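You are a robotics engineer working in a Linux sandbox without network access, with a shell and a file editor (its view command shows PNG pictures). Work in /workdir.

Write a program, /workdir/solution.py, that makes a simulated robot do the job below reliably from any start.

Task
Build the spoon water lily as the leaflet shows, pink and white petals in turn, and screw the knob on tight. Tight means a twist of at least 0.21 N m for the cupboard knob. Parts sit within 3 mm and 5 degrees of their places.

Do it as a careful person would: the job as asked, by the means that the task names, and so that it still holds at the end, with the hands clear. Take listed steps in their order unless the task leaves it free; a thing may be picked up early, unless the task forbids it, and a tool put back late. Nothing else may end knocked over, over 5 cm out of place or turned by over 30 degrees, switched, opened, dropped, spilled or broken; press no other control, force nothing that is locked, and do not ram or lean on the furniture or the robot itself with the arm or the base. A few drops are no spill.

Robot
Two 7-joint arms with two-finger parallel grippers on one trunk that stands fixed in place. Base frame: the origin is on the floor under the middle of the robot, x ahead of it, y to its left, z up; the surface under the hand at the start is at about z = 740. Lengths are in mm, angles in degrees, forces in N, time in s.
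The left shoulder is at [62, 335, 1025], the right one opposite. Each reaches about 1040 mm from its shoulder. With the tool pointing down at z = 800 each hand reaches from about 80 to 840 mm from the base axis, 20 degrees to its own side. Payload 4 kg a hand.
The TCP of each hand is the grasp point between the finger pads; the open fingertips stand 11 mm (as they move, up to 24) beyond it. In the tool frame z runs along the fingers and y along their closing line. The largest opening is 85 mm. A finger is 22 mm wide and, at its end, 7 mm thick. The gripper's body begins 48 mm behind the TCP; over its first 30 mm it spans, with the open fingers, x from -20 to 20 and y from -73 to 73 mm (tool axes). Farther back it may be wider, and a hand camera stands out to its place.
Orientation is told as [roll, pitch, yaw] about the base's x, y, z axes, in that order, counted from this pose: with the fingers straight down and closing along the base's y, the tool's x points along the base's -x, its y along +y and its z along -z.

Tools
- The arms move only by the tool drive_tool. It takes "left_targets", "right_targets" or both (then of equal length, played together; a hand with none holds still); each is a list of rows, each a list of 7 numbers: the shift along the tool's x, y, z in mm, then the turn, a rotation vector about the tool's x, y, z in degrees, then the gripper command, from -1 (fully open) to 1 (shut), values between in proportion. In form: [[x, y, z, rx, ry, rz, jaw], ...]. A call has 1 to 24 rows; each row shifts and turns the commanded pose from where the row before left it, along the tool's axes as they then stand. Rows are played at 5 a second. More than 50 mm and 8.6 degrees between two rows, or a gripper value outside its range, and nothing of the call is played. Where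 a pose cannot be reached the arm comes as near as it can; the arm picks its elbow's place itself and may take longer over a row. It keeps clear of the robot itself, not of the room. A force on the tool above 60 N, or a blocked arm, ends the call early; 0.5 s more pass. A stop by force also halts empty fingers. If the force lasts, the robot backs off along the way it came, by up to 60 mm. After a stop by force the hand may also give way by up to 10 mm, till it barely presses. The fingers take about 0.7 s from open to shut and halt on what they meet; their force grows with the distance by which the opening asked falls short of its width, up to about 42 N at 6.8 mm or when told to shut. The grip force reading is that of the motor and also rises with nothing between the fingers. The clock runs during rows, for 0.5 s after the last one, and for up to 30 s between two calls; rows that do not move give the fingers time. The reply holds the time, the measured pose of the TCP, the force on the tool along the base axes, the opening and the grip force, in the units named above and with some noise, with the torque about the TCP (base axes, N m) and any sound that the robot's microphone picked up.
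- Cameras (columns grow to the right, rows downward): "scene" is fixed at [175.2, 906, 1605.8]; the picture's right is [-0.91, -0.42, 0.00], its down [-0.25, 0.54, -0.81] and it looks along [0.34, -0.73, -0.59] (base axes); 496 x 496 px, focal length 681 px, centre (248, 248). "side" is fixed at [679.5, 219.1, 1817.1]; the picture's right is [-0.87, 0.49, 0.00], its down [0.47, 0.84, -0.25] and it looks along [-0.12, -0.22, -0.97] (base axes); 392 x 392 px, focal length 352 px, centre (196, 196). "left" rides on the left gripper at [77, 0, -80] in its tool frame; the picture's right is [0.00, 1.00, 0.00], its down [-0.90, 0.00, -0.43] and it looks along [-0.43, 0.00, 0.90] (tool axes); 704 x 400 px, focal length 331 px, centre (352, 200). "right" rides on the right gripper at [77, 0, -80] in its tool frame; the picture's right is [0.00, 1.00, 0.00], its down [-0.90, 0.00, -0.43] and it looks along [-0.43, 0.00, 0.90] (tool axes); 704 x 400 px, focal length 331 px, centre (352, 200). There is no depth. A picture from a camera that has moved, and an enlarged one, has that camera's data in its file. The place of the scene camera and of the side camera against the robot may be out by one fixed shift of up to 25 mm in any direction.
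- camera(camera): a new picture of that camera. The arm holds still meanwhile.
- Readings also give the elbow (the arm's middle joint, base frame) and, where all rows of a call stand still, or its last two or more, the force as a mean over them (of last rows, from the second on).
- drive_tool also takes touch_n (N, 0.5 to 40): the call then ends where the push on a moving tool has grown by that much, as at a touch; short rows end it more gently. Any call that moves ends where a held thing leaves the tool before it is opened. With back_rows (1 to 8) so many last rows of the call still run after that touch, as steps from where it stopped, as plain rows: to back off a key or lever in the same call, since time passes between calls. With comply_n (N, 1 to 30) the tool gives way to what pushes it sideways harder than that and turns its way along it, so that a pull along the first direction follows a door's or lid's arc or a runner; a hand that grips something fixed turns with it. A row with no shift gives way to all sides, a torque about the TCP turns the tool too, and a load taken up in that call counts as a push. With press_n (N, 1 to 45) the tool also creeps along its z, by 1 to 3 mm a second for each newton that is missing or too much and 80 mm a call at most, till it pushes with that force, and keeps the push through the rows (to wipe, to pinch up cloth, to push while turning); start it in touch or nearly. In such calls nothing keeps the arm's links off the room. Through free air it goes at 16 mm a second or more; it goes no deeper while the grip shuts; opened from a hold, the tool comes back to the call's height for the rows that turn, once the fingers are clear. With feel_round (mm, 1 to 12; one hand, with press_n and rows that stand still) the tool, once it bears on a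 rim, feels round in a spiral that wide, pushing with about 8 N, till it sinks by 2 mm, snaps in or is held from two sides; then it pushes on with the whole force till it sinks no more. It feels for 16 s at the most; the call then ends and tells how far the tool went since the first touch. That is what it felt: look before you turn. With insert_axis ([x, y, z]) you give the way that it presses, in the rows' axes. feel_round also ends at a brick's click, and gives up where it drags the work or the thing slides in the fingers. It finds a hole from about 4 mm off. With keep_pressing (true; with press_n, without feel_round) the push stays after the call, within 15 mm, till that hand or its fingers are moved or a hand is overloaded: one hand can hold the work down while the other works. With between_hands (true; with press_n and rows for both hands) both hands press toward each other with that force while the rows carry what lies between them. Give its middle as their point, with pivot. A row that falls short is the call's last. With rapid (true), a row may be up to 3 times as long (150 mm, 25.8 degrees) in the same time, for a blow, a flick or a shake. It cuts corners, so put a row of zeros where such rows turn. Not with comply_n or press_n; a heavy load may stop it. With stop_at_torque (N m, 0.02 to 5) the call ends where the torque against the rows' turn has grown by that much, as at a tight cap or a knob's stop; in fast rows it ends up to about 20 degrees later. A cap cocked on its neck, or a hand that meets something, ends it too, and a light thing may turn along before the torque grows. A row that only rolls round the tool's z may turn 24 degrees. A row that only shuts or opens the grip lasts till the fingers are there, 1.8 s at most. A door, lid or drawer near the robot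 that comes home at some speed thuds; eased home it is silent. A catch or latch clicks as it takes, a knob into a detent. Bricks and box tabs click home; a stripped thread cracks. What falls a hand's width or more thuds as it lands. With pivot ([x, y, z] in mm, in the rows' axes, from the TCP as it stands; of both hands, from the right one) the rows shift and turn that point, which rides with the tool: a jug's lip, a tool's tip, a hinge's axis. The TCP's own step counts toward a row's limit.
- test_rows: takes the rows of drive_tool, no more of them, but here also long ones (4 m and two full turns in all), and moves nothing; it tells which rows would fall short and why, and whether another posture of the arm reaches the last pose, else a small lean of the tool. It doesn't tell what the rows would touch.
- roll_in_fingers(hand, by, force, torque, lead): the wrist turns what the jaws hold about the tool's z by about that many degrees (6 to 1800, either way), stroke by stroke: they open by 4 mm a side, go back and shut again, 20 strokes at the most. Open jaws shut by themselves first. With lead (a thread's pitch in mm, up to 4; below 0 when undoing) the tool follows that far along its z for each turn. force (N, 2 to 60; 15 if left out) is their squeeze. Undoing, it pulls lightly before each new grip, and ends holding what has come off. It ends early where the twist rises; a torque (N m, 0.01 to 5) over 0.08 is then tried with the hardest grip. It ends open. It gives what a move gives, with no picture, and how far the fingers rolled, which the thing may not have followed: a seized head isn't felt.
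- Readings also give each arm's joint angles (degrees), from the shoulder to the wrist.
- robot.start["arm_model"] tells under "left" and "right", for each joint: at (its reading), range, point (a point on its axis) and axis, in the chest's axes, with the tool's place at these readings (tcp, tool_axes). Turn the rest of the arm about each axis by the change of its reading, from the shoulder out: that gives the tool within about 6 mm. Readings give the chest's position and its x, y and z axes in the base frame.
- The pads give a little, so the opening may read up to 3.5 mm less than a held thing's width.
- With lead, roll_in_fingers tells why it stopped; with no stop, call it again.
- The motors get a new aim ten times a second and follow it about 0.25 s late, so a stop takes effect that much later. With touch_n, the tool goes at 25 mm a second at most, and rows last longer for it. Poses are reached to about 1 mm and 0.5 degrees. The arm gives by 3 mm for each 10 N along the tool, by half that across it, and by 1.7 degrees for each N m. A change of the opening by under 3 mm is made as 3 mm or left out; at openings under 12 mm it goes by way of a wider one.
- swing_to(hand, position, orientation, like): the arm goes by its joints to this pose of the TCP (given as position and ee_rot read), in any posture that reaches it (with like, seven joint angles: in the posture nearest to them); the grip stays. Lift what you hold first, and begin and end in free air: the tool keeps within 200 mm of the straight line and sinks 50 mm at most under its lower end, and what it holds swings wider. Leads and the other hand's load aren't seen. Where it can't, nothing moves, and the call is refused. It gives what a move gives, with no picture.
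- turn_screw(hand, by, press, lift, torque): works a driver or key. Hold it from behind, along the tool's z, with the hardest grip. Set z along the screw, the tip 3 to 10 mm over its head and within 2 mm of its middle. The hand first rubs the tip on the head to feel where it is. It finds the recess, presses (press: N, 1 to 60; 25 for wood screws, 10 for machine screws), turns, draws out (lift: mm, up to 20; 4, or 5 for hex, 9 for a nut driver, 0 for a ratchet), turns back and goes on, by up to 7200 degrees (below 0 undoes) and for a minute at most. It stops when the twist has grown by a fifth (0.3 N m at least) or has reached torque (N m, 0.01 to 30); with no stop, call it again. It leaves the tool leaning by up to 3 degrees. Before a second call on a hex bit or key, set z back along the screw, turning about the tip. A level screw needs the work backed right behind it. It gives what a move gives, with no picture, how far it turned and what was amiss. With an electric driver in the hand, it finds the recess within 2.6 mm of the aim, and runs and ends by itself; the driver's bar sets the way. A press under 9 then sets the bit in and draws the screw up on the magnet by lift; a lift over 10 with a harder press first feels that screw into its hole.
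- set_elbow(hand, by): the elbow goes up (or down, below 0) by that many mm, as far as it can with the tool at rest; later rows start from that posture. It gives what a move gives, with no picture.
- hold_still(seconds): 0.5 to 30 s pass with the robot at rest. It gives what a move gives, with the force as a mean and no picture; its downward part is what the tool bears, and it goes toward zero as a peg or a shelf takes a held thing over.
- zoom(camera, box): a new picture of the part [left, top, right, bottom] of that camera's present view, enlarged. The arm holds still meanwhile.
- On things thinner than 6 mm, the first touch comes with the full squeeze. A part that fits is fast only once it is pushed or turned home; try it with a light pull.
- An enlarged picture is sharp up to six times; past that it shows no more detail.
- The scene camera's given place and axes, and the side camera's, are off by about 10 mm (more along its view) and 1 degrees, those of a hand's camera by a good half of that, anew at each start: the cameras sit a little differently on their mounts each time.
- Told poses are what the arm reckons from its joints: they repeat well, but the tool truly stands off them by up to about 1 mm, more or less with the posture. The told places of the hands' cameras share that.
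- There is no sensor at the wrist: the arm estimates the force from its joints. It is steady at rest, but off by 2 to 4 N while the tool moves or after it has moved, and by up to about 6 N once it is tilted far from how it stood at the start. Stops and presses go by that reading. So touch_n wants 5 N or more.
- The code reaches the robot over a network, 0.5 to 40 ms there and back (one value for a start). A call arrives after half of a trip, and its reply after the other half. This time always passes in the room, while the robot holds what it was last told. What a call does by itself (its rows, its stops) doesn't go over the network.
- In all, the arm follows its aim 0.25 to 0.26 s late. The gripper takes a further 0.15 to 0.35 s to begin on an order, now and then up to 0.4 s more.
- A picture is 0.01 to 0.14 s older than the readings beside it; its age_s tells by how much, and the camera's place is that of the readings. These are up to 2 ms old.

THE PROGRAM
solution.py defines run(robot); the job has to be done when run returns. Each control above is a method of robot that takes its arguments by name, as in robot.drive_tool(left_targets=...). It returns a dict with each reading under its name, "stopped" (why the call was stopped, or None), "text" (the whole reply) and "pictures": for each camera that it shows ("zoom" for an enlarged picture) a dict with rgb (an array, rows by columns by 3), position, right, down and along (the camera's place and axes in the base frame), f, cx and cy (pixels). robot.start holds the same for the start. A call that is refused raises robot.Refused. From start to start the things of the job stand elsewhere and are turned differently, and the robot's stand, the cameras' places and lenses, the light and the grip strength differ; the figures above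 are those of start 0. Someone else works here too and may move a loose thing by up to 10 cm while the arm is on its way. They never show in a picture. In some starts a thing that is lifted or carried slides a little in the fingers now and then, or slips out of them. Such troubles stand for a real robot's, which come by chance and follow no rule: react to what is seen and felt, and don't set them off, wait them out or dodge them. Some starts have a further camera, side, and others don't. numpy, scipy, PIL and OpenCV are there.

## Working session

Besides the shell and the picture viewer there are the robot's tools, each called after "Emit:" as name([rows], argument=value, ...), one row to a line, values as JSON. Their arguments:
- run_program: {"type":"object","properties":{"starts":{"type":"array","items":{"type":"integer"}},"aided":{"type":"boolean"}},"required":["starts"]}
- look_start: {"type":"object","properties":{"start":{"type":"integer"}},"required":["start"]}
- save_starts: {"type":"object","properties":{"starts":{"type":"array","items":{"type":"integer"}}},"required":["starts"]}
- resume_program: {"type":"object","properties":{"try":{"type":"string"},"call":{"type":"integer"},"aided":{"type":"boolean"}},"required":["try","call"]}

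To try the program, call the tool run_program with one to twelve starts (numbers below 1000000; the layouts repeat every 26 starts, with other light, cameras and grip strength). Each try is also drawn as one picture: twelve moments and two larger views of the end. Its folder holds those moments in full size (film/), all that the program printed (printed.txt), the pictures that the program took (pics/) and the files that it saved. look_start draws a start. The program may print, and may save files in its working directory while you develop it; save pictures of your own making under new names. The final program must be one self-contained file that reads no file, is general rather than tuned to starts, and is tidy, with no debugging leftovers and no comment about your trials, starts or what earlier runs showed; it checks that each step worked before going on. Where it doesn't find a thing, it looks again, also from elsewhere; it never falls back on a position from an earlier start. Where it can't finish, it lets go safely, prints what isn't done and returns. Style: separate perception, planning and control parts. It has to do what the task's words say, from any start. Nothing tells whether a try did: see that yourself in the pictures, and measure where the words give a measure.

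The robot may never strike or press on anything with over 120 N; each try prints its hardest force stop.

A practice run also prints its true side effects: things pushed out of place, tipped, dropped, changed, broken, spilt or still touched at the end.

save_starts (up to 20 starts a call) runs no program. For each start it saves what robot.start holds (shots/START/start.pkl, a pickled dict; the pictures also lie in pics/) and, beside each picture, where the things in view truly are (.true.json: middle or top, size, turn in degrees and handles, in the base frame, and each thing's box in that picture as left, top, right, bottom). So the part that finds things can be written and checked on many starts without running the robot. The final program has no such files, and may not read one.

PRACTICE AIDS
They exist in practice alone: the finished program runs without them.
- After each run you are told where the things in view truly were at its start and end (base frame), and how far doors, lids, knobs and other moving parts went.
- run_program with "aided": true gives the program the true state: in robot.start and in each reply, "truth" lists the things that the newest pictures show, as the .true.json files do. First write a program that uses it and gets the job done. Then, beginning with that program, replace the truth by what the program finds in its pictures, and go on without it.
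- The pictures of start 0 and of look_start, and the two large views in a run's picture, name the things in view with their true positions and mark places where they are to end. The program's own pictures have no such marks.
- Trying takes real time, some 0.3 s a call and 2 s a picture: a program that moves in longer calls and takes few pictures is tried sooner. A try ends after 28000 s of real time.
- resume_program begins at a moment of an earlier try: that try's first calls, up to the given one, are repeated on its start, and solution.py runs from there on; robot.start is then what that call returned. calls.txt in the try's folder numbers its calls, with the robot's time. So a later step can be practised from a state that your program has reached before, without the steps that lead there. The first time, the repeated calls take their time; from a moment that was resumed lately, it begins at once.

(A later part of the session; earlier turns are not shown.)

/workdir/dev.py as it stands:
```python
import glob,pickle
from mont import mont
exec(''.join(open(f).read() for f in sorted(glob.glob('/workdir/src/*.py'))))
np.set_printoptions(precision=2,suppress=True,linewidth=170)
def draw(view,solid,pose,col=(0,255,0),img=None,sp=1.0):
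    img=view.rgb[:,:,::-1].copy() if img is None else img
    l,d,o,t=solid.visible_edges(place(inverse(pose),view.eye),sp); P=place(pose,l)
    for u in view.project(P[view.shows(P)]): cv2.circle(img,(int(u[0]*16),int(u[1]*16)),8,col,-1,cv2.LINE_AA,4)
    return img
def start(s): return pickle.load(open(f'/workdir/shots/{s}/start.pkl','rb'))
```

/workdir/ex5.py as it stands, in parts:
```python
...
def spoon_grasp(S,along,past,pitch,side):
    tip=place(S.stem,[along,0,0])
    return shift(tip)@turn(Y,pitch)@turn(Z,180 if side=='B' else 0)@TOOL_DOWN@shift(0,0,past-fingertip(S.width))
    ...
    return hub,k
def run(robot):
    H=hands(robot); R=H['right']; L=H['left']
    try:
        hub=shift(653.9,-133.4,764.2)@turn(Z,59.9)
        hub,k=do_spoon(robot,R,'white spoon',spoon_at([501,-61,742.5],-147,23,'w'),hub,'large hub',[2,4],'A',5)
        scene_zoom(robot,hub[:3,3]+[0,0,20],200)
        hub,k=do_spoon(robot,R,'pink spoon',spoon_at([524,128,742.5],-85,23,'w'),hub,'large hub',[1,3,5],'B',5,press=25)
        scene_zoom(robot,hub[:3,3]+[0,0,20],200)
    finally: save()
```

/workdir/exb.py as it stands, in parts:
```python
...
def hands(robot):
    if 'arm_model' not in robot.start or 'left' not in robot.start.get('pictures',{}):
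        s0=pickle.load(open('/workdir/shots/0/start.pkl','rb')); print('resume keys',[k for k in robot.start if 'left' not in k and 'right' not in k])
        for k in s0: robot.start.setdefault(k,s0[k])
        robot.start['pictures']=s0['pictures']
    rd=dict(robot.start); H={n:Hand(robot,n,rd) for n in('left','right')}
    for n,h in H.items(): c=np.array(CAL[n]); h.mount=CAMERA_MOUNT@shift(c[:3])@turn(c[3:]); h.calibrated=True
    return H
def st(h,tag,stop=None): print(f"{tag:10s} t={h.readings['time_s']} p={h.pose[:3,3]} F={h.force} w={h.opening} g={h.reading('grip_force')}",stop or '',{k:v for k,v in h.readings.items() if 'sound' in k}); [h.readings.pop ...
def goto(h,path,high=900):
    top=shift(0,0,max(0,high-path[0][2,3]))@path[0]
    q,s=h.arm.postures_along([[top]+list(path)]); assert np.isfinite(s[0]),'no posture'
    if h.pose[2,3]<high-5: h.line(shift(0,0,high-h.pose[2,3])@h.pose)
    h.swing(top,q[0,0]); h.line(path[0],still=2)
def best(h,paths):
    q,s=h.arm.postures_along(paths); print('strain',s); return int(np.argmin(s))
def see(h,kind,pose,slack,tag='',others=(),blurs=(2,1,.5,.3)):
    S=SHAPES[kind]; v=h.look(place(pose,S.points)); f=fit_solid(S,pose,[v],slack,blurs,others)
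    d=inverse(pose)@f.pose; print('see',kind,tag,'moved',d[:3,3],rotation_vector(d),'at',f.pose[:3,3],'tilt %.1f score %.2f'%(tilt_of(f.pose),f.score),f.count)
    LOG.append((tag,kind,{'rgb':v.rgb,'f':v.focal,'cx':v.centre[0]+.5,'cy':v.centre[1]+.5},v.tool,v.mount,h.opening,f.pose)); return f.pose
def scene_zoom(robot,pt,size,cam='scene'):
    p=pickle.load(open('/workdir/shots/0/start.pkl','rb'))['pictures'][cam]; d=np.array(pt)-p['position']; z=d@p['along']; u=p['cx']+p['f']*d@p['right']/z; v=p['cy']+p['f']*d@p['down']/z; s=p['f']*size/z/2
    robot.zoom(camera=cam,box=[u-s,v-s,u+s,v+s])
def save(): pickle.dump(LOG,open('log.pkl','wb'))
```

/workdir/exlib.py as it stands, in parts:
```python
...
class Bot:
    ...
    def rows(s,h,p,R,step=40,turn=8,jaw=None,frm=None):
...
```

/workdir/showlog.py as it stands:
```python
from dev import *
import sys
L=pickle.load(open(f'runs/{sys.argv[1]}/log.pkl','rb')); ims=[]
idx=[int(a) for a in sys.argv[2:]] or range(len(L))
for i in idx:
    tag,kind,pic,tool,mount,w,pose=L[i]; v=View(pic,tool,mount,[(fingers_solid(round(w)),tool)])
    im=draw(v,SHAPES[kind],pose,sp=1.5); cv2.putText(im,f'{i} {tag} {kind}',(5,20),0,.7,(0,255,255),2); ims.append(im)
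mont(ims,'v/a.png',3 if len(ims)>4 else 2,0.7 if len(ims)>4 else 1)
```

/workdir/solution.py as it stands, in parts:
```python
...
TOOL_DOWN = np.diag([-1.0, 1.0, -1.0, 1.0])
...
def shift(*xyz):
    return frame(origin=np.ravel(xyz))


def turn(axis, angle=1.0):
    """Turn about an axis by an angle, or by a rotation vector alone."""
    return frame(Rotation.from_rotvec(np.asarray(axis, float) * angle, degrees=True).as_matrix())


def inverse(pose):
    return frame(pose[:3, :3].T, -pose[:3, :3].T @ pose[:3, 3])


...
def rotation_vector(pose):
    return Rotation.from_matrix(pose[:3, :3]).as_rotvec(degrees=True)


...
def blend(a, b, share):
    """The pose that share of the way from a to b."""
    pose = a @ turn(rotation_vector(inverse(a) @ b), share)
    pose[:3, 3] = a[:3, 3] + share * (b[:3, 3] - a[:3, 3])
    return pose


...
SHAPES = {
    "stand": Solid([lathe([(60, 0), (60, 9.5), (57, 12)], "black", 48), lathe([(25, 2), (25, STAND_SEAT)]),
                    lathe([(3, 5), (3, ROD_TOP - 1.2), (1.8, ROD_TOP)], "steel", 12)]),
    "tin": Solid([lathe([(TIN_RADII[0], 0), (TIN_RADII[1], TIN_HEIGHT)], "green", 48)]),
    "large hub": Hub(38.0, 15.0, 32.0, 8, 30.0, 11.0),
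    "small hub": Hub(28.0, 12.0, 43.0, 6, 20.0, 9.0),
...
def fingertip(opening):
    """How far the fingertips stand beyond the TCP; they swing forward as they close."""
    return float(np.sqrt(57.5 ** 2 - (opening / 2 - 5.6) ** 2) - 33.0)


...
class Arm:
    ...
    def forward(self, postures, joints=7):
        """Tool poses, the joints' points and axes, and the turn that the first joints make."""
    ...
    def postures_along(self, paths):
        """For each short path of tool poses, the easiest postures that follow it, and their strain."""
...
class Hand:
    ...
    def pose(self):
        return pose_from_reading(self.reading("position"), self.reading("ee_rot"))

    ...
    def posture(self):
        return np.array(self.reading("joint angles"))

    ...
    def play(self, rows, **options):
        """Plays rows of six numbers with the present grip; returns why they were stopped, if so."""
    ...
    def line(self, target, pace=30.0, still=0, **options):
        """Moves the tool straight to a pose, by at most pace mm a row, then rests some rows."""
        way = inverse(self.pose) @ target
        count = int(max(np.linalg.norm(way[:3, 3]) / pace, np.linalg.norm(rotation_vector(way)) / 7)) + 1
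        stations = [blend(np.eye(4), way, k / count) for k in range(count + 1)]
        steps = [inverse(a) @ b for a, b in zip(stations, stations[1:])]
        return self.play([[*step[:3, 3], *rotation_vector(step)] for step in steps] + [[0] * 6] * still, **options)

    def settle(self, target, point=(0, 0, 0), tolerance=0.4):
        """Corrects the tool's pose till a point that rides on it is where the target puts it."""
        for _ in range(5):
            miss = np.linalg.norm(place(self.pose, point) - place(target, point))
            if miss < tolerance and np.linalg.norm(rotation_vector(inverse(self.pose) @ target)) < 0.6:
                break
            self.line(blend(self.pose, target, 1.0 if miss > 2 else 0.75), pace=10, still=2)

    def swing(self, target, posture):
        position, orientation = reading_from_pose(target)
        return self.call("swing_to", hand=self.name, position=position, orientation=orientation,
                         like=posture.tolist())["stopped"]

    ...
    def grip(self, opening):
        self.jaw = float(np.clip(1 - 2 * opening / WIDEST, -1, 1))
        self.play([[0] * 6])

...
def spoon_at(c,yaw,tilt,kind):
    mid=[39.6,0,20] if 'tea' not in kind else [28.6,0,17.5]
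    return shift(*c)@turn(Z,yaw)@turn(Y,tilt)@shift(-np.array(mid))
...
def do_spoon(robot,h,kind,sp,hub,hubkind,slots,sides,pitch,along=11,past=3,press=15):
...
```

View /workdir/v/a.png

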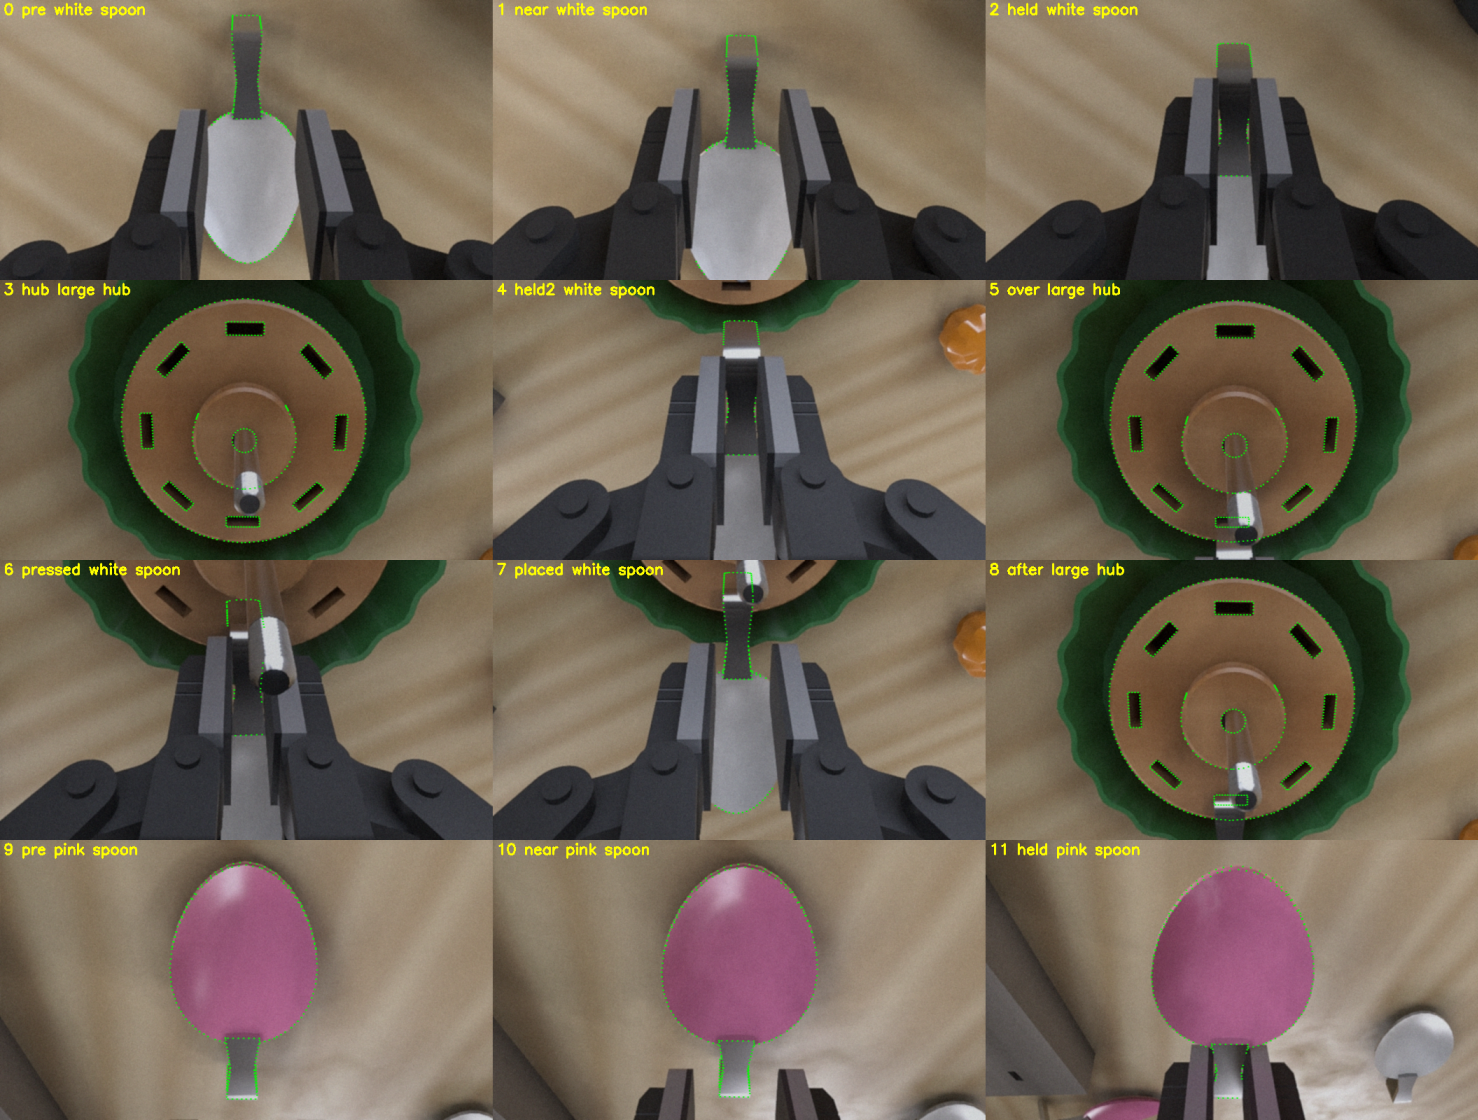

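```bash
cd /workdir && cat > ex6.py <<'EOF'
def run(robot):
    H=hands(robot); R=H['right']; L=H['left']; R.jaw=1
    S=SHAPES['pink spoon']; HB=SHAPES['large hub']; hub=shift(653.9,-133.4,764.2)@turn(Z,59.9); g=spoon_grasp(S,11,3,5,'B')
    print(R.posture,R.pose[:3,3]); home=R.pose; qh=R.posture
    def tr(tag,T,q=None):
        q=R.arm.postures_along([[T]])[0][0,0] if q is None else q; t=R.readings['time_s']
        try: R.swing(T,q); print(tag,'ok',R.posture,q,R.readings['time_s']-t); return True
        except robot.Refused as e: print(tag,'refused',e,q); return False
    for z in (900,915,930,960,1000):
        b=hub@HB.slots[1]@shift(0,0,30)@g; b[2,3]=z
        if tr(z,b): break
    else:
        print('none')
        a=home.copy(); a[2,3]=960; R.line(a); b[2,3]=960; tr('high',b)
    b[2,3]=900; tr('down',b)
    tr('back',home,qh)
    for dz in (100,170,200,260):
        q=R.posture.copy(); q[6]=(q[6]+dz) if q[6]<0 else q[6]-dz
        if abs(q[6])<172: tr(f'j7 {dz}',R.arm.forward(q[None])[0][0],q)
EOF
python3 - <<'EOF'
s=open('/workdir/ex5.py').read(); open('/workdir/ex5lib.py','w').write(s[:s.index('def run(')])
EOF
cat src/*.py exb.py ex5lib.py ex6.py > solution.py
```

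```text
(no output)
```

Emit:
resume_program(try="010_start0", call=105)

```text
start 0: the program ran to its end; ended at 167 s after 13 calls; force stops 0; side effects: sl low spoon3 is still touched; picture: runs/011_start0/film.png
truly, at the start (base frame, mm): lily stand middle [654.0, -133.0, 795.0], turned -77.0 degrees; tart tin middle [396.0, -260.0, 748.0], turned -119.0 degrees; large hub middle [503.0, -536.0, 756.0], turned 174.0 degrees; soup spoon middle [414.0, 233.0, 743.0], turned -74.0 degrees; soup spoon middle [589.0, 327.0, 743.0], turned -172.0 degrees; soup spoon middle [501.0, -61.0, 743.0], turned -147.0 degrees; soup spoon middle [524.0, 128.0, 743.0], turned -85.0 degrees; soup spoon middle [662.0, 211.0, 763.0], turned -110.0 degrees; soup spoon middle [759.0, 260.0, 743.0], turned 110.0 degrees; soup spoon middle [822.0, 147.0, 743.0], turned 163.0 degrees; soup spoon middle [736.0, 2.0, 743.0], turned 116.0 degrees; small hub middle [479.0, -406.0, 761.0], turned -51.0 degrees; teaspoon middle [729.0, -423.0, 760.0], turned -156.0 degrees; teaspoon middle [721.0, -294.0, 760.0], turned -86.0 degrees; teaspoon middle [868.0, -415.0, 742.0], turned 50.0 degrees; teaspoon middle [768.0, -370.0, 742.0], turned 12.0 degrees
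truly, at the end (base frame, mm): lily stand middle [654.0, -133.0, 795.0], turned -77.0 degrees; tart tin middle [654.0, -134.0, 770.0], turned -119.0 degrees; large hub middle [654.0, -132.0, 780.0], turned 59.0 degrees; soup spoon middle [414.0, 233.0, 743.0], turned -74.0 degrees; soup spoon middle [589.0, 327.0, 743.0], turned -172.0 degrees; soup spoon middle [595.0, -97.0, 787.0], turned 149.0 degrees; soup spoon middle [495.0, 151.0, 881.0], turned -174.0 degrees; soup spoon middle [662.0, 211.0, 763.0], turned -110.0 degrees; soup spoon middle [759.0, 260.0, 743.0], turned 110.0 degrees; soup spoon middle [822.0, 147.0, 743.0], turned 163.0 degrees; soup spoon middle [736.0, 2.0, 743.0], turned 116.0 degrees; teaspoon middle [729.0, -423.0, 760.0], turned -156.0 degrees; teaspoon middle [721.0, -294.0, 760.0], turned -86.0 degrees; teaspoon middle [868.0, -415.0, 742.0], turned 50.0 degrees; teaspoon middle [768.0, -370.0, 742.0], turned 12.0 degrees; teaspoon middle [614.0, -549.0, 742.0], turned 1.0 degrees
resume keys ['stopped', 'text', 'time_s', 'chest position', 'chest axes', 'pictures', 'arm_model']
[  35.4   45.7    1.5   71.7  -31.6   53.  -102.2] [523.3 143.  899.6]
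900 refused it found no way there; nothing moved [24.48 51.51  0.   52.95  5.08 76.42 79.2 ]
915 refused it found no way there; nothing moved [24.48 50.91  0.   51.38  5.04 78.58 79.39]
930 refused it found no way there; nothing moved [24.48 50.4   0.   49.65  5.   80.82 79.59]
960 refused it found no way there; nothing moved [24.48 49.67  0.   45.63  4.95 85.55 80.01]
1000 refused it found no way there; nothing moved [24.48 49.42  0.   38.83  4.94 92.58 80.62]
none
high refused it found no way there; nothing moved [24.48 49.67  0.   45.63  4.95 85.55 80.01]
down refused it found no way there; nothing moved [24.48 51.51  0.   52.95  5.08 76.42 79.2 ]
back ok [  35.4   45.7    1.5   71.7  -31.8   52.9 -102.1] [  35.4   45.7    1.5   71.7  -31.6   53.  -102.2] 1.0999999999999943
j7 100 ok [ 34.9  45.7   0.4  71.6 -30.6  52.6  -3.3] [ 35.4  45.7   1.5  71.7 -31.8  52.9  -2.1] 5.699999999999989
j7 170 ok [ 33.1  45.8  -3.4  71.4 -26.8  51.8 164.2] [ 34.9  45.7   0.4  71.6 -30.6  52.6 166.7] 9.400000000000006
j7 200 refused it found no way there; nothing moved [ 33.1  45.8  -3.4  71.4 -26.8  51.8 -35.8]
j7 260 refused it found no way there; nothing moved [ 33.1  45.8  -3.4  71.4 -26.8  51.8 -95.8]
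```

```bash
cd /workdir
python3 - <<'EOF'
s=open('/workdir/exb.py').read()
s=s.replace("    h.swing(top,q[0,0]); h.line(path[0],still=2)","""    q0,q1=h.posture,q[0,0]; T0=h.pose
    n=int(max(np.abs(q1-q0).max()/7,np.linalg.norm(top[:3,3]-T0[:3,3])/35))+1
    while True:
        P=h.arm.forward(q0+np.linspace(0,1,n+1)[:,None]*(q1-q0))[0]
        P=[blend(T0@inverse(P[0]),top@inverse(P[-1]),k/n)@p for k,p in enumerate(P)]
        steps=[inverse(a)@b for a,b in zip(P,P[1:])]; rows=np.array([[*s[:3,3],*rotation_vector(s)] for s in steps])
        if np.linalg.norm(rows[:,:3],axis=1).max()<45 and np.linalg.norm(rows[:,3:],axis=1).max()<8.3: break
        n+=1
    t=h.readings['time_s']; stop=h.play(rows); print('transit',n,'%.1f s'%(h.readings['time_s']-t),stop,'dq',h.posture-q1,'miss',h.pose[:3,3]-top[:3,3])
    h.line(path[0],still=2)""")
open('/workdir/exb.py','w').write(s)
EOF
cat > ex7.py <<'EOF'
def ring_part(robot,R,kind,pose,grip_z,width,stand,rod_z,end_z,yaws=range(0,360,30)):
    G=[turn(Z,a)@shift(0,0,grip_z+fingertip(width))@TOOL_DOWN for a in range(0,360,30)]
    k=best(R,[[pose@g@shift(0,0,-50),pose@g] for g in G]); g=G[k]
    R.grip(width+12); goto(R,[pose@g@shift(0,0,-50),pose@g])
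    pose=see(R,kind,pose,[5,5,1,.3,.3,3],'pre',blurs=(4,2,1,.5,.3))
    R.line(pose@g@shift(0,0,-12)); R.settle(pose@g@shift(0,0,-12)); st(R,'down',R.line(pose@g,touch_n=8))
    R.grip(0); st(R,'grip'); R.line(shift(0,0,40)@R.pose,still=2); st(R,'lifted')
    held=inverse(R.pose)@see(R,kind,R.pose@inverse(g),[3,3,3,4,4,3],'held')
    A=[stand@turn(Z,a) for a in yaws]; k=best(R,[[a@shift(0,0,z)@inverse(held) for z in(135,end_z)] for a in A]); a=A[k]
    goto(R,[a@shift(0,0,z)@inverse(held) for z in(135,end_z)],920)
    held=inverse(R.pose)@see(R,kind,R.pose@held,[3,3,3,4,4,3],'held')
    T=a@shift(0,0,114)@inverse(held); R.line(T); R.settle(T,held[:3,3]); st(R,'over')
    st(R,'in',R.line(a@shift(0,0,end_z)@inverse(held),touch_n=7,pace=3)); print(kind,'z',(inverse(stand)@R.pose@held)[:3,3])
    return a,held
def run(robot):
    H=hands(robot); R=H['right']; L=H['left']; R.jaw=1
    try:
        h=R; kind='pink spoon'; S=SHAPES[kind]; hubkind='large hub'; HB=SHAPES[hubkind]; hub=shift(655.2,-132.6,765.2)@turn(Z,59.5); g=spoon_grasp(S,11,3,5,'B'); k=1
        held=inverse(h.pose)@see(h,kind,h.pose@inverse(g),[2,1,2,3,4,2],'held')
        goto(h,[hub@HB.slots[k]@shift(0,0,z)@inverse(held) for z in(30,-18)])
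        hub=see(h,hubkind,hub,[2,2,1,.3,.3,3],'hub',[(S,h.pose@held)])
        held=inverse(h.pose)@see(h,kind,h.pose@held,[1,1,1,2,2,2],'held2')
        slot=hub@HB.slots[k]; T=slot@shift(0,0,2.5)@inverse(held); h.line(T); h.settle(T,held[:3,3]); st(h,'over')
        def depth(tag): d=inverse(slot)@h.pose@held; print(tag,'tip',d[:3,3],rotation_vector(d))
        st(h,'in',h.line(slot@shift(0,0,-22)@inverse(held),pace=2,touch_n=7)); depth('touch')
        h.grip(16); st(h,'open'); h.line(shift(0,0,40)@h.pose,still=2)
        d=inverse(slot)@see(h,kind,slot@shift(0,0,-15),[2,2,4,3,4,3],'placed'); print('placed',d[:3,3],rotation_vector(d))
        stand=shift(654.3,-133.3,740)
        a,held=ring_part(robot,R,'small hub',shift(479.2,-407,739.4)@turn(Z,-51),31,24,stand,114,45,yaws=[149+60*k for k in range(6)])
        R.grip(36); R.line(R.pose@shift(0,0,-50),still=2)
        small=see(R,'small hub',a@shift(0,0,56),[3,3,8,2,2,3],'placed',blurs=(4,2,1,.5,.3)); scene_zoom(robot,stand[:3,3]+[0,0,70],200)
        small,k=do_spoon(robot,R,'teaspoon',spoon_at([614,-549,742],1,28,'tea'),small,'small hub',range(6),'A',5,along=9,press=10)
        scene_zoom(robot,stand[:3,3]+[0,0,70],200)
        a,held=ring_part(robot,R,'disc',shift(806,-509,739.4),3,50,stand,114,80)
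        R.grip(60); R.line(R.pose@shift(0,0,-50),still=2)
        see(R,'disc',a@shift(0,0,92),[3,3,8,2,2,3],'placed',blurs=(4,2,1,.5,.3)); scene_zoom(robot,stand[:3,3]+[0,0,70],200)
        a,held=ring_part(robot,R,'knob',shift(538.5,-195.8,739.4),10,30,stand,114,90)
        scene_zoom(robot,stand[:3,3]+[0,0,70],200)
    finally: save()
EOF
cat src/*.py exb.py ex5lib.py ex7.py > solution.py
```

```text
(no output)
```

Emit:
resume_program(try="010_start0", call=105)

```text
start 0: the program crashed; ended at 205 s after 43 calls; force stops 0; side effects: none; picture: runs/012_start0/film.png
truly, at the start (base frame, mm): lily stand middle [654.0, -133.0, 795.0], turned -77.0 degrees; tart tin middle [396.0, -260.0, 748.0], turned -119.0 degrees; large hub middle [503.0, -536.0, 756.0], turned 174.0 degrees; soup spoon middle [414.0, 233.0, 743.0], turned -74.0 degrees; soup spoon middle [589.0, 327.0, 743.0], turned -172.0 degrees; soup spoon middle [501.0, -61.0, 743.0], turned -147.0 degrees; soup spoon middle [524.0, 128.0, 743.0], turned -85.0 degrees; soup spoon middle [662.0, 211.0, 763.0], turned -110.0 degrees; soup spoon middle [759.0, 260.0, 743.0], turned 110.0 degrees; soup spoon middle [822.0, 147.0, 743.0], turned 163.0 degrees; soup spoon middle [736.0, 2.0, 743.0], turned 116.0 degrees; small hub middle [479.0, -406.0, 761.0], turned -51.0 degrees; teaspoon middle [729.0, -423.0, 760.0], turned -156.0 degrees; teaspoon middle [721.0, -294.0, 760.0], turned -86.0 degrees; teaspoon middle [868.0, -415.0, 742.0], turned 50.0 degrees; teaspoon middle [768.0, -370.0, 742.0], turned 12.0 degrees
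truly, at the end (base frame, mm): lily stand middle [654.0, -133.0, 795.0], turned -77.0 degrees; tart tin middle [654.0, -134.0, 770.0], turned -119.0 degrees; large hub middle [654.0, -132.0, 780.0], turned 60.0 degrees; soup spoon middle [414.0, 233.0, 743.0], turned -74.0 degrees; soup spoon middle [589.0, 327.0, 743.0], turned -172.0 degrees; soup spoon middle [594.0, -97.0, 787.0], turned 150.0 degrees; soup spoon middle [637.0, -65.0, 787.0], turned 105.0 degrees; soup spoon middle [662.0, 211.0, 763.0], turned -110.0 degrees; soup spoon middle [759.0, 260.0, 743.0], turned 110.0 degrees; soup spoon middle [822.0, 147.0, 743.0], turned 163.0 degrees; soup spoon middle [736.0, 2.0, 743.0], turned 116.0 degrees; small hub middle [653.0, -133.0, 818.0], turned 149.0 degrees; teaspoon middle [729.0, -423.0, 760.0], turned -156.0 degrees; teaspoon middle [721.0, -294.0, 760.0], turned -86.0 degrees; teaspoon middle [868.0, -415.0, 742.0], turned 50.0 degrees; teaspoon middle [768.0, -370.0, 742.0], turned 12.0 degrees
2.   1.8  2.2] w=16.0 g=0.0  {}
see pink spoon placed moved [ 0.99 -0.25 -0.83] [-0.06  0.28  0.56] at [ 646.82 -101.18  769.23] tilt 0.2 score 0.76 220
placed [  0.99  -0.25 -15.83] [-0.06  0.28  0.56]
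strain [0.   0.36 0.13 0.   0.   0.   0.   0.   0.   0.   0.   0.  ]
transit 11 2.8 s None dq [-24.33   4.32 -35.5   -0.51  21.     2.7  -20.08] miss [-1.2  0.8  1.1]
see small hub pre moved [-0.47 -0.06 -0.25] [-0.1   0.28  0.22] at [ 478.86 -406.67  739.15] tilt 0.3 score 0.82 360
down       t=182.2 p=[ 479.9 -407.1  793.9] F=[-1.8  0.8  0. ] w=35.6 g=0.0  {}
grip       t=183.3 p=[ 479.  -407.1  794.4] F=[-3.   0.5 -0.3] w=24.1 g=41.9  {}
lifted     t=184.6 p=[ 479.3 -407.3  833.3] F=[-3.1  0.7 -0.3] w=24.1 g=41.6  {}
see small hub held moved [ 0.4  -0.01  0.05] [-0.12  0.05 -0.4 ] at [ 479.38 -407.26  778.21] tilt 0.5 score 0.83 208
strain [0.   0.   0.   0.   0.56 0.  ]
transit 25 7.5 s None dq [ 2.12  0.04  5.6  -0.15 -4.34  0.28  2.68] miss [ 0.66 -0.56  0.31]
see small hub held moved [-0.33 -0.09  0.22] [-0.15  0.36 -0.12] at [ 654.56 -132.61  874.13] tilt 0.4 score 0.80 209
over       t=196.4 p=[ 654.6 -133.2  909. ] F=[-2.2  2.3 -0.2] w=24.1 g=41.5  {}
in         t=201.4 p=[ 654.5 -133.4  851.1] F=[-2.3  2.2  1.9] w=24.1 g=42.0 stopped in row 23 (right hand): the force on the tool changed by as much as was asked; the commanded pose now lies on the row's line, as far along as the tool got {}
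small hub z [-0.29 -0.03 56.23]
see small hub placed moved [0.03 0.19 1.  ] [-0.16  0.39  0.18] at [ 654.18 -133.45  797.  ] tilt 0.4 score 0.78 358
----- teaspoon slot 0 A inf
Traceback (most recent call last):
  File "solution.py", line 734, in run
    small,k=do_spoon(robot,R,'teaspoon',spoon_at([614,-549,742],1,28,'tea'),small,'small hub',range(6),'A',5,along=9,press=10)
            ~~~~~~~~^^^^^^^^^^^^^^^^^^^^^^^^^^^^^^^^^^^^^^^^^^^^^^^^^^^^^^^^^^^^^^^^^^^^^^^^^^^^^^^^^^^^^^^^^^^^^^^^^^^^^^^^^^
  File "solution.py", line 684, in do_spoon
    h.grip(24); goto(h,paths(k,side)[0])
                ~~~~^^^^^^^^^^^^^^^^^^^^
  File "solution.py", line 649, in goto
    q,s=h.arm.postures_along([[top]+list(path)]); assert np.isfinite(s[0]),'no posture'
                                                         ~~~~~~~~~~~^^^^^^
AssertionError: no posture
```

```bash
cd /workdir && tail -3 runs/012_start0/calls.txt && python3 - <<'EOF'
s=open('/workdir/ex7.py').read()
a=s.index("        h=R; kind='pink spoon'"); b=s.index("        small,k=do_spoon")
s=s[:a]+"        stand=shift(654.3,-133.3,740); small=shift(654.2,-133.4,796.8)@turn(Z,149.2)\n"+s[b:].replace("range(6),'A'","range(6),'AB'")
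open('/workdir/ex8.py','w').write(s)
EOF
cat src/*.py exb.py ex5lib.py ex8.py > solution.py
```

```text
146 203.9 s zoom
147 203.9 s zoom
148 205.1 s drive_tool
```

Emit:
resume_program(try="012_start0", call=147)

```text
start 0: the program crashed; ended at 205 s after 1 calls; force stops 0; side effects: none; picture: runs/013_start0/film.png
truly, at the start (base frame, mm): lily stand middle [654.0, -133.0, 795.0], turned -77.0 degrees; tart tin middle [396.0, -260.0, 748.0], turned -119.0 degrees; large hub middle [503.0, -536.0, 756.0], turned 174.0 degrees; soup spoon middle [414.0, 233.0, 743.0], turned -74.0 degrees; soup spoon middle [589.0, 327.0, 743.0], turned -172.0 degrees; soup spoon middle [501.0, -61.0, 743.0], turned -147.0 degrees; soup spoon middle [524.0, 128.0, 743.0], turned -85.0 degrees; soup spoon middle [662.0, 211.0, 763.0], turned -110.0 degrees; soup spoon middle [759.0, 260.0, 743.0], turned 110.0 degrees; soup spoon middle [822.0, 147.0, 743.0], turned 163.0 degrees; soup spoon middle [736.0, 2.0, 743.0], turned 116.0 degrees; small hub middle [479.0, -406.0, 761.0], turned -51.0 degrees; teaspoon middle [729.0, -423.0, 760.0], turned -156.0 degrees; teaspoon middle [721.0, -294.0, 760.0], turned -86.0 degrees; teaspoon middle [868.0, -415.0, 742.0], turned 50.0 degrees; teaspoon middle [768.0, -370.0, 742.0], turned 12.0 degrees
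truly, at the end (base frame, mm): lily stand middle [654.0, -133.0, 795.0], turned -77.0 degrees; tart tin middle [654.0, -134.0, 770.0], turned -119.0 degrees; large hub middle [654.0, -132.0, 780.0], turned 60.0 degrees; soup spoon middle [414.0, 233.0, 743.0], turned -74.0 degrees; soup spoon middle [589.0, 327.0, 743.0], turned -172.0 degrees; soup spoon middle [594.0, -97.0, 787.0], turned 150.0 degrees; soup spoon middle [637.0, -65.0, 787.0], turned 105.0 degrees; soup spoon middle [662.0, 211.0, 763.0], turned -110.0 degrees; soup spoon middle [759.0, 260.0, 743.0], turned 110.0 degrees; soup spoon middle [822.0, 147.0, 743.0], turned 163.0 degrees; soup spoon middle [736.0, 2.0, 743.0], turned 116.0 degrees; small hub middle [653.0, -133.0, 818.0], turned 149.0 degrees; teaspoon middle [729.0, -423.0, 760.0], turned -156.0 degrees; teaspoon middle [721.0, -294.0, 760.0], turned -86.0 degrees; teaspoon middle [868.0, -415.0, 742.0], turned 50.0 degrees; teaspoon middle [768.0, -370.0, 742.0], turned 12.0 degrees
resume keys ['stopped', 'text', 'time_s', 'chest position', 'chest axes', '5.07 times; it has an f, cx and cy of its own', 'pictures', 'arm_model']
----- teaspoon slot 0 A inf
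Traceback (most recent call last):
  File "solution.py", line 721, in run
    small,k=do_spoon(robot,R,'teaspoon',spoon_at([614,-549,742],1,28,'tea'),small,'small hub',range(6),'AB',5,along=9,press=10)
            ~~~~~~~~^^^^^^^^^^^^^^^^^^^^^^^^^^^^^^^^^^^^^^^^^^^^^^^^^^^^^^^^^^^^^^^^^^^^^^^^^^^^^^^^^^^^^^^^^^^^^^^^^^^^^^^^^^^
  File "solution.py", line 684, in do_spoon
    h.grip(24); goto(h,paths(k,side)[0])
                ~~~~^^^^^^^^^^^^^^^^^^^^
  File "solution.py", line 649, in goto
    q,s=h.arm.postures_along([[top]+list(path)]); assert np.isfinite(s[0]),'no posture'
                                                         ~~~~~~~~~~~^^^^^^
AssertionError: no posture
```

```bash
cd /workdir && sed -i "s/range(6),'AB',5,along=9/range(6),'AB',-13,along=10/" ex8.py && cat src/*.py exb.py ex5lib.py ex8.py > solution.py
```

```text
(no output)
```

Emit:
resume_program(try="012_start0", call=147)

```text
start 0: the program crashed; ended at 243 s after 36 calls; force stops 0; side effects: none; picture: runs/014_start0/film.png
truly, at the start (base frame, mm): lily stand middle [654.0, -133.0, 795.0], turned -77.0 degrees; tart tin middle [396.0, -260.0, 748.0], turned -119.0 degrees; large hub middle [503.0, -536.0, 756.0], turned 174.0 degrees; soup spoon middle [414.0, 233.0, 743.0], turned -74.0 degrees; soup spoon middle [589.0, 327.0, 743.0], turned -172.0 degrees; soup spoon middle [501.0, -61.0, 743.0], turned -147.0 degrees; soup spoon middle [524.0, 128.0, 743.0], turned -85.0 degrees; soup spoon middle [662.0, 211.0, 763.0], turned -110.0 degrees; soup spoon middle [759.0, 260.0, 743.0], turned 110.0 degrees; soup spoon middle [822.0, 147.0, 743.0], turned 163.0 degrees; soup spoon middle [736.0, 2.0, 743.0], turned 116.0 degrees; small hub middle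 [479.0, -406.0, 761.0], turned -51.0 degrees; teaspoon middle [729.0, -423.0, 760.0], turned -156.0 degrees; teaspoon middle [721.0, -294.0, 760.0], turned -86.0 degrees; teaspoon middle [868.0, -415.0, 742.0], turned 50.0 degrees; teaspoon middle [768.0, -370.0, 742.0], turned 12.0 degrees
truly, at the end (base frame, mm): lily stand middle [654.0, -133.0, 795.0], turned -77.0 degrees; tart tin middle [654.0, -134.0, 770.0], turned -119.0 degrees; large hub middle [654.0, -132.0, 780.0], turned 60.0 degrees; soup spoon middle [414.0, 233.0, 743.0], turned -74.0 degrees; soup spoon middle [589.0, 327.0, 743.0], turned -172.0 degrees; soup spoon middle [594.0, -97.0, 787.0], turned 150.0 degrees; soup spoon middle [637.0, -65.0, 787.0], turned 105.0 degrees; soup spoon middle [662.0, 211.0, 763.0], turned -110.0 degrees; soup spoon middle [759.0, 260.0, 743.0], turned 110.0 degrees; soup spoon middle [822.0, 147.0, 743.0], turned 163.0 degrees; soup spoon middle [736.0, 2.0, 743.0], turned 116.0 degrees; small hub middle [653.0, -133.0, 818.0], turned 149.0 degrees; teaspoon middle [729.0, -423.0, 760.0], turned -156.0 degrees; teaspoon middle [721.0, -294.0, 760.0], turned -86.0 degrees; teaspoon middle [868.0, -415.0, 742.0], turned 50.0 degrees; teaspoon middle [768.0, -370.0, 742.0], turned 12.0 degrees
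6 ] tilt 0.1 score 0.66 67
see teaspoon held2 moved [0.5 0.2 0.2] [ 0.15 -0.64 -0.2 ] at [ 636.84 -122.71  846.49] tilt 0.6 score 0.81 111
over       t=232.4 p=[ 634.6 -122.1  859.5] F=[-2.3  0.4 -0.8] w=8.1 g=41.0  {}
over tip [-0.88  0.3   2.42] [ 0.04  0.12 -0.26]
see small hub over moved [-0.28  0.17  0.19] [ 0.    0.05 -0.01] at [ 653.12 -132.94  796.79] tilt 0.1 score 0.65 55
in         t=235.5 p=[ 634.8 -121.5  842.6] F=[-2.6  0.8  2.3] w=8.1 g=41.7 stopped in row 13 (right hand): the force on the tool changed by as much as was asked; the commanded pose now lies on the row's line, as far along as the tool got {}
touch tip [ -0.53  -0.48 -14.49] [-0.15 -0.18  0.09]
press      t=237.6 p=[ 634.8 -121.2  842.5] F=[-3.6  0.3  9.6] w=8.1 g=42.2  {}
press tip [ -0.52  -0.81 -14.58] [-0.25  0.02  0.07]
: 8.1
right_grip_force: 42.2
right_joint angles: [4.2, 62.3, -32.2, 49.0, 17.9, 81.6, 123.6]
right_elbow: [431.1, -309.0, 1223.0]
right joints allow a turn about the tool's z of: [330.0, -60.0]
chest position: [-0.1, 0.1, 1024.9]
chest axes: [[1.0, 0.0, 0.0002], [0.0, 1.0, 0.0], [-0.0002, 0.0, 1.0]]
see teaspoon pressed moved [-0.01 -0.25  0.12] [-0.47 -0.1   0.09] at [ 636.68 -121.91  802.13] tilt 0.7 score 0.80 111
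open       t=239.7 p=[ 634.7 -121.3  842.6] F=[-2.   0.8  1.1] w=16.0 g=0.1  {}
see teaspoon placed moved [-0.14 -1.44  0.79] [-1.89  0.68 -1.05] at [ 636.55 -121.38  802.37] tilt 2.0 score 0.81 164
placed [ -0.14  -1.44 -14.21] [-1.89  0.68 -1.05]
see small hub after moved [-0.26 -0.1   0.17] [-0.02  0.1  -0.39] at [ 653.23 -132.7   796.77] tilt 0.1 score 0.71 80
strain [inf inf inf inf inf inf inf inf inf inf inf inf]
Traceback (most recent call last):
  File "solution.py", line 723, in run
    a,held=ring_part(robot,R,'disc',shift(806,-509,739.4),3,50,stand,114,80)
           ~~~~~~~~~^^^^^^^^^^^^^^^^^^^^^^^^^^^^^^^^^^^^^^^^^^^^^^^^^^^^^^^^
  File "solution.py", line 706, in ring_part
    R.grip(width+12); goto(R,[pose@g@shift(0,0,-50),pose@g])
                      ~~~~^^^^^^^^^^^^^^^^^^^^^^^^^^^^^^^^^^
  File "solution.py", line 649, in goto
    q,s=h.arm.postures_along([[top]+list(path)]); assert np.isfinite(s[0]),'no posture'
                                                         ~~~~~~~~~~~^^^^^^
AssertionError: no posture
```

```bash
cd /workdir && tail -2 runs/014_start0/calls.txt && python3 - <<'EOF'
s=open('/workdir/ex8.py').read()
a=s.index("        small,k=do_spoon"); b=s.index("        a,held=ring_part(robot,R,'disc'")
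s=s[:a]+s[b:]
s=s.replace("yaws=range(0,360,30)):","yaws=range(0,360,30),lean=0):").replace("turn(Z,a)@shift(0,0,grip_z+fingertip(width))@TOOL_DOWN for","turn(Z,a)@shift(0,0,grip_z)@turn(Y,lean)@shift(0,0,fingertip(width))@TOOL_DOWN for")
s=s.replace("shift(806,-509,739.4),3,50,stand,114,80)","shift(806,-509,739.4),6,50,stand,114,80,lean=-20)")
open('/workdir/ex9.py','w').write(s)
EOF
cat src/*.py exb.py ex5lib.py ex9.py > solution.py; head -30 runs/014_start0/printed.txt | cut -c1-170
```

```text
182 241.1 s zoom
183 242.7 s drive_tool
resume keys ['stopped', 'text', 'time_s', 'chest position', 'chest axes', '5.07 times; it has an f, cx and cy of its own', 'pictures', 'arm_model']
----- teaspoon slot 0 B 0.0
transit 12 2.9 s None dq [ 0.24 -0.29  1.1   0.74 -1.13 -0.56  0.62] miss [-1.09 -0.22 -2.  ]
see teaspoon pre moved [ 0.31 -1.02  0.49] [-0.56 -0.49 -0.24] at [ 581.06 -550.6   740.26] tilt 27.5 score 0.81 160
see teaspoon near moved [ 0.32 -0.24 -0.07] [-0.41 -0.21 -0.12] at [ 581.31 -550.83  740.06] tilt 27.3 score 0.81 161
down       t=216.9 p=[ 605.  -548.6  775.2] F=[-1.5  0.3  1.5] w=23.7 g=0.0  {}
grip       t=218.0 p=[ 605.4 -549.7  775.2] F=[-2.9  1.5  1.6] w=8.1 g=42.3  {}
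lifted     t=219.3 p=[ 605.1 -549.1  815.8] F=[-0.3  0.8 -0.8] w=8.1 g=41.9  {}
see teaspoon held moved [ 2.41 -0.06  1.88] [-0.07  0.69 -0.08] at [ 584.25 -550.14  780.79] tilt 28.0 score 0.81 110
transit 19 4.3 s None dq [ -9.97   3.22 -32.8   -0.57  26.48   0.44 -11.91] miss [-0.3   0.16  0.8 ]
see small hub hub moved [ 1.45 -0.   -0.2 ] [0.04 0.03 0.48] at [ 652.96 -132.66  796.6 ] tilt 0.1 score 0.66 67
see teaspoon held2 moved [0.5 0.2 0.2] [ 0.15 -0.64 -0.2 ] at [ 636.84 -122.71  846.49] tilt 0.6 score 0.81 111
over       t=232.4 p=[ 634.6 -122.1  859.5] F=[-2.3  0.4 -0.8] w=8.1 g=41.0  {}
over tip [-0.88  0.3   2.42] [ 0.04  0.12 -0.26]
see small hub over moved [-0.28  0.17  0.19] [ 0.    0.05 -0.01] at [ 653.12 -132.94  796.79] tilt 0.1 score 0.65 55
in         t=235.5 p=[ 634.8 -121.5  842.6] F=[-2.6  0.8  2.3] w=8.1 g=41.7 stopped in row 13 (right hand): the force on the tool changed by as much as was asked; the com
touch tip [ -0.53  -0.48 -14.49] [-0.15 -0.18  0.09]
press      t=237.6 p=[ 634.8 -121.2  842.5] F=[-3.6  0.3  9.6] w=8.1 g=42.2  {}
press tip [ -0.52  -0.81 -14.58] [-0.25  0.02  0.07]
: 8.1
right_grip_force: 42.2
right_joint angles: [4.2, 62.3, -32.2, 49.0, 17.9, 81.6, 123.6]
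right_elbow: [431.1, -309.0, 1223.0]
right joints allow a turn about the tool's z of: [330.0, -60.0]
chest position: [-0.1, 0.1, 1024.9]
chest axes: [[1.0, 0.0, 0.0002], [0.0, 1.0, 0.0], [-0.0002, 0.0, 1.0]]
see teaspoon pressed moved [-0.01 -0.25  0.12] [-0.47 -0.1   0.09] at [ 636.68 -121.91  802.13] tilt 0.7 score 0.80 111
open       t=239.7 p=[ 634.7 -121.3  842.6] F=[-2.   0.8  1.1] w=16.0 g=0.1  {}
see teaspoon placed moved [-0.14 -1.44  0.79] [-1.89  0.68 -1.05] at [ 636.55 -121.38  802.37] tilt 2.0 score 0.81 164
placed [ -0.14  -1.44 -14.21] [-1.89  0.68 -1.05]
```

Emit:
resume_program(try="014_start0", call=182)

```text
start 0: the program ran to its end; ended at 300 s after 51 calls; force stops 0; side effects: sl knob is still touched; picture: runs/015_start0/film.png
truly, at the start (base frame, mm): lily stand middle [654.0, -133.0, 795.0], turned -77.0 degrees; tart tin middle [396.0, -260.0, 748.0], turned -119.0 degrees; large hub middle [503.0, -536.0, 756.0], turned 174.0 degrees; soup spoon middle [414.0, 233.0, 743.0], turned -74.0 degrees; soup spoon middle [589.0, 327.0, 743.0], turned -172.0 degrees; soup spoon middle [501.0, -61.0, 743.0], turned -147.0 degrees; soup spoon middle [524.0, 128.0, 743.0], turned -85.0 degrees; soup spoon middle [662.0, 211.0, 763.0], turned -110.0 degrees; soup spoon middle [759.0, 260.0, 743.0], turned 110.0 degrees; soup spoon middle [822.0, 147.0, 743.0], turned 163.0 degrees; soup spoon middle [736.0, 2.0, 743.0], turned 116.0 degrees; small hub middle [479.0, -406.0, 761.0], turned -51.0 degrees; teaspoon middle [729.0, -423.0, 760.0], turned -156.0 degrees; teaspoon middle [721.0, -294.0, 760.0], turned -86.0 degrees; teaspoon middle [868.0, -415.0, 742.0], turned 50.0 degrees; teaspoon middle [768.0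, -370.0, 742.0], turned 12.0 degrees
truly, at the end (base frame, mm): lily stand middle [654.0, -133.0, 795.0], turned -77.0 degrees; tart tin middle [654.0, -134.0, 770.0], turned -119.0 degrees; large hub middle [654.0, -132.0, 780.0], turned 60.0 degrees; soup spoon middle [414.0, 233.0, 743.0], turned -74.0 degrees; soup spoon middle [589.0, 327.0, 743.0], turned -172.0 degrees; soup spoon middle [594.0, -97.0, 787.0], turned 150.0 degrees; soup spoon middle [637.0, -65.0, 787.0], turned 105.0 degrees; soup spoon middle [662.0, 211.0, 763.0], turned -110.0 degrees; soup spoon middle [759.0, 260.0, 743.0], turned 110.0 degrees; soup spoon middle [822.0, 147.0, 743.0], turned 163.0 degrees; soup spoon middle [736.0, 2.0, 743.0], turned 116.0 degrees; small hub middle [653.0, -133.0, 818.0], turned 149.0 degrees; teaspoon middle [729.0, -423.0, 760.0], turned -156.0 degrees; teaspoon middle [721.0, -294.0, 760.0], turned -86.0 degrees; teaspoon middle [868.0, -415.0, 742.0], turned 50.0 degrees; teaspoon middle [768.0, -370.0, 742.0], turned 12.0 degrees
 2.86   4.65] miss [ 0.77  0.26 -1.  ]
see disc pre moved [-2.92 -2.04  4.59] [-0.   -0.1  -0.36] at [ 803.08 -511.04  743.99] tilt 0.1 score 0.81 144
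down       t=261.3 p=[ 796.4 -515.2  769.6] F=[-3.5  1.   1. ] w=62.8 g=0.0  {}
grip       t=262.9 p=[ 796.4 -514.8  769.5] F=[-2.6  0.8 -0.7] w=50.4 g=41.6  {}
lifted     t=264.2 p=[ 796.5 -515.   810.3] F=[-2.9  0.7 -1.5] w=50.4 g=41.7  {}
see disc held moved [ 1.17  0.82 -0.47] [-0.33 -0.02 -0.3 ] at [ 804.   -510.52  784.  ] tilt 0.2 score 0.77 116
strain [0.07 0.   0.   0.    inf  inf  inf  inf 0.   0.   0.   0.  ]
transit 12 2.9 s None dq [ 5.05  0.03  8.9  -0.01 -6.73  1.73  4.37] miss [1.09 0.6  0.2 ]
see disc held moved [-0.12 -0.17  0.08] [ 0.04  0.11 -0.  ] at [ 654.13 -133.11  874.72] tilt 0.2 score 0.77 116
over       t=273.7 p=[ 650.2 -141.1  880.1] F=[-1.3  1.7 -1.1] w=50.4 g=42.0  {}
in         t=275.6 p=[ 650.7 -141.2  869.7] F=[-2.4  1.1  1.8] w=50.4 g=41.5 stopped in row 7 (right hand): the force on the tool changed by as much as was asked; the commanded pose now lies on the row's line, as far along as the tool got {}
disc z [  0.54  -0.32 103.52]
see disc placed moved [-0.67 -1.97 -0.39] [-1.6   2.41 -0.27] at [ 654.71 -135.34  831.61] tilt 2.9 score 0.28 144
strain [0.3 0.3 0.  0.  0.  0.  0.  0.  0.  0.  0.  0. ]
transit 4 1.4 s None dq [ 11.56   0.46  18.4    0.47 -11.69   1.08  10.22] miss [-0.4 -0.5  0.2]
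see knob pre moved [-0.4  -0.98  0.84] [ 0.02 -0.02 -0.41] at [ 538.1  -196.78  740.24] tilt 0.0 score 0.54 76
down       t=288.5 p=[ 537.3 -197.   774.1] F=[-2.2  0.4  1.3] w=42.4 g=0.1  {}
grip       t=289.9 p=[ 538.2 -196.7  774.2] F=[-1.1  0.9  0.7] w=31.2 g=41.6  {}
lifted     t=291.2 p=[ 537.9 -196.6  813.8] F=[-0.9  0.6 -0.3] w=31.2 g=41.9  {}
see knob held moved [ 0.37 -0.43  0.11] [ 1.43 -2.01  0.36] at [ 538.27 -196.9   780.18] tilt 2.6 score 0.61 68
strain [0.   0.   0.   0.   0.   0.   0.   0.   0.   0.   0.27 0.53]
transit 6 1.7 s None dq [  6.65   0.54  18.4    0.16 -14.2    1.24   6.91] miss [-0.22 -0.56 -1.  ]
see knob held moved [ 0.35 -0.1  -0.22] [-0.78 -1.    0.44] at [ 655.11 -133.3   875.48] tilt 1.5 score 0.60 69
over       t=298.4 p=[ 655.6 -132.7  887.5] F=[-2.9  2.5 -1. ] w=31.2 g=42.2  {}
in         t=299.7 p=[ 655.8 -132.6  887.3] F=[-2.1  1.5 -0.2] w=31.2 g=42.2 stopped in row 3 (right hand): the force on the tool changed by as much as was asked; the commanded pose now lies on the row's line, as far along as the tool got {}
knob z [  0.29  -0.05 113.49]
```

```bash
cd /workdir && python3 showlog.py 015_start0; ls runs/015_start0/pics/*.png | tail -14; tail -2 runs/015_start0/calls.txt
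```

```text
runs/015_start0/pics/216_zoom.png
runs/015_start0/pics/223_zoom.png
runs/015_start0/pics/233_zoom.png
runs/015_start0/pics/238_zoom.png
runs/015_start0/pics/246_zoom.png
runs/015_start0/pics/247_zoom.png
runs/015_start0/pics/251_zoom.png
runs/015_start0/pics/261_zoom.png
runs/015_start0/pics/265_zoom.png
runs/015_start0/pics/271_zoom.png
232 299.7 s drive_tool
233 299.7 s zoom
```

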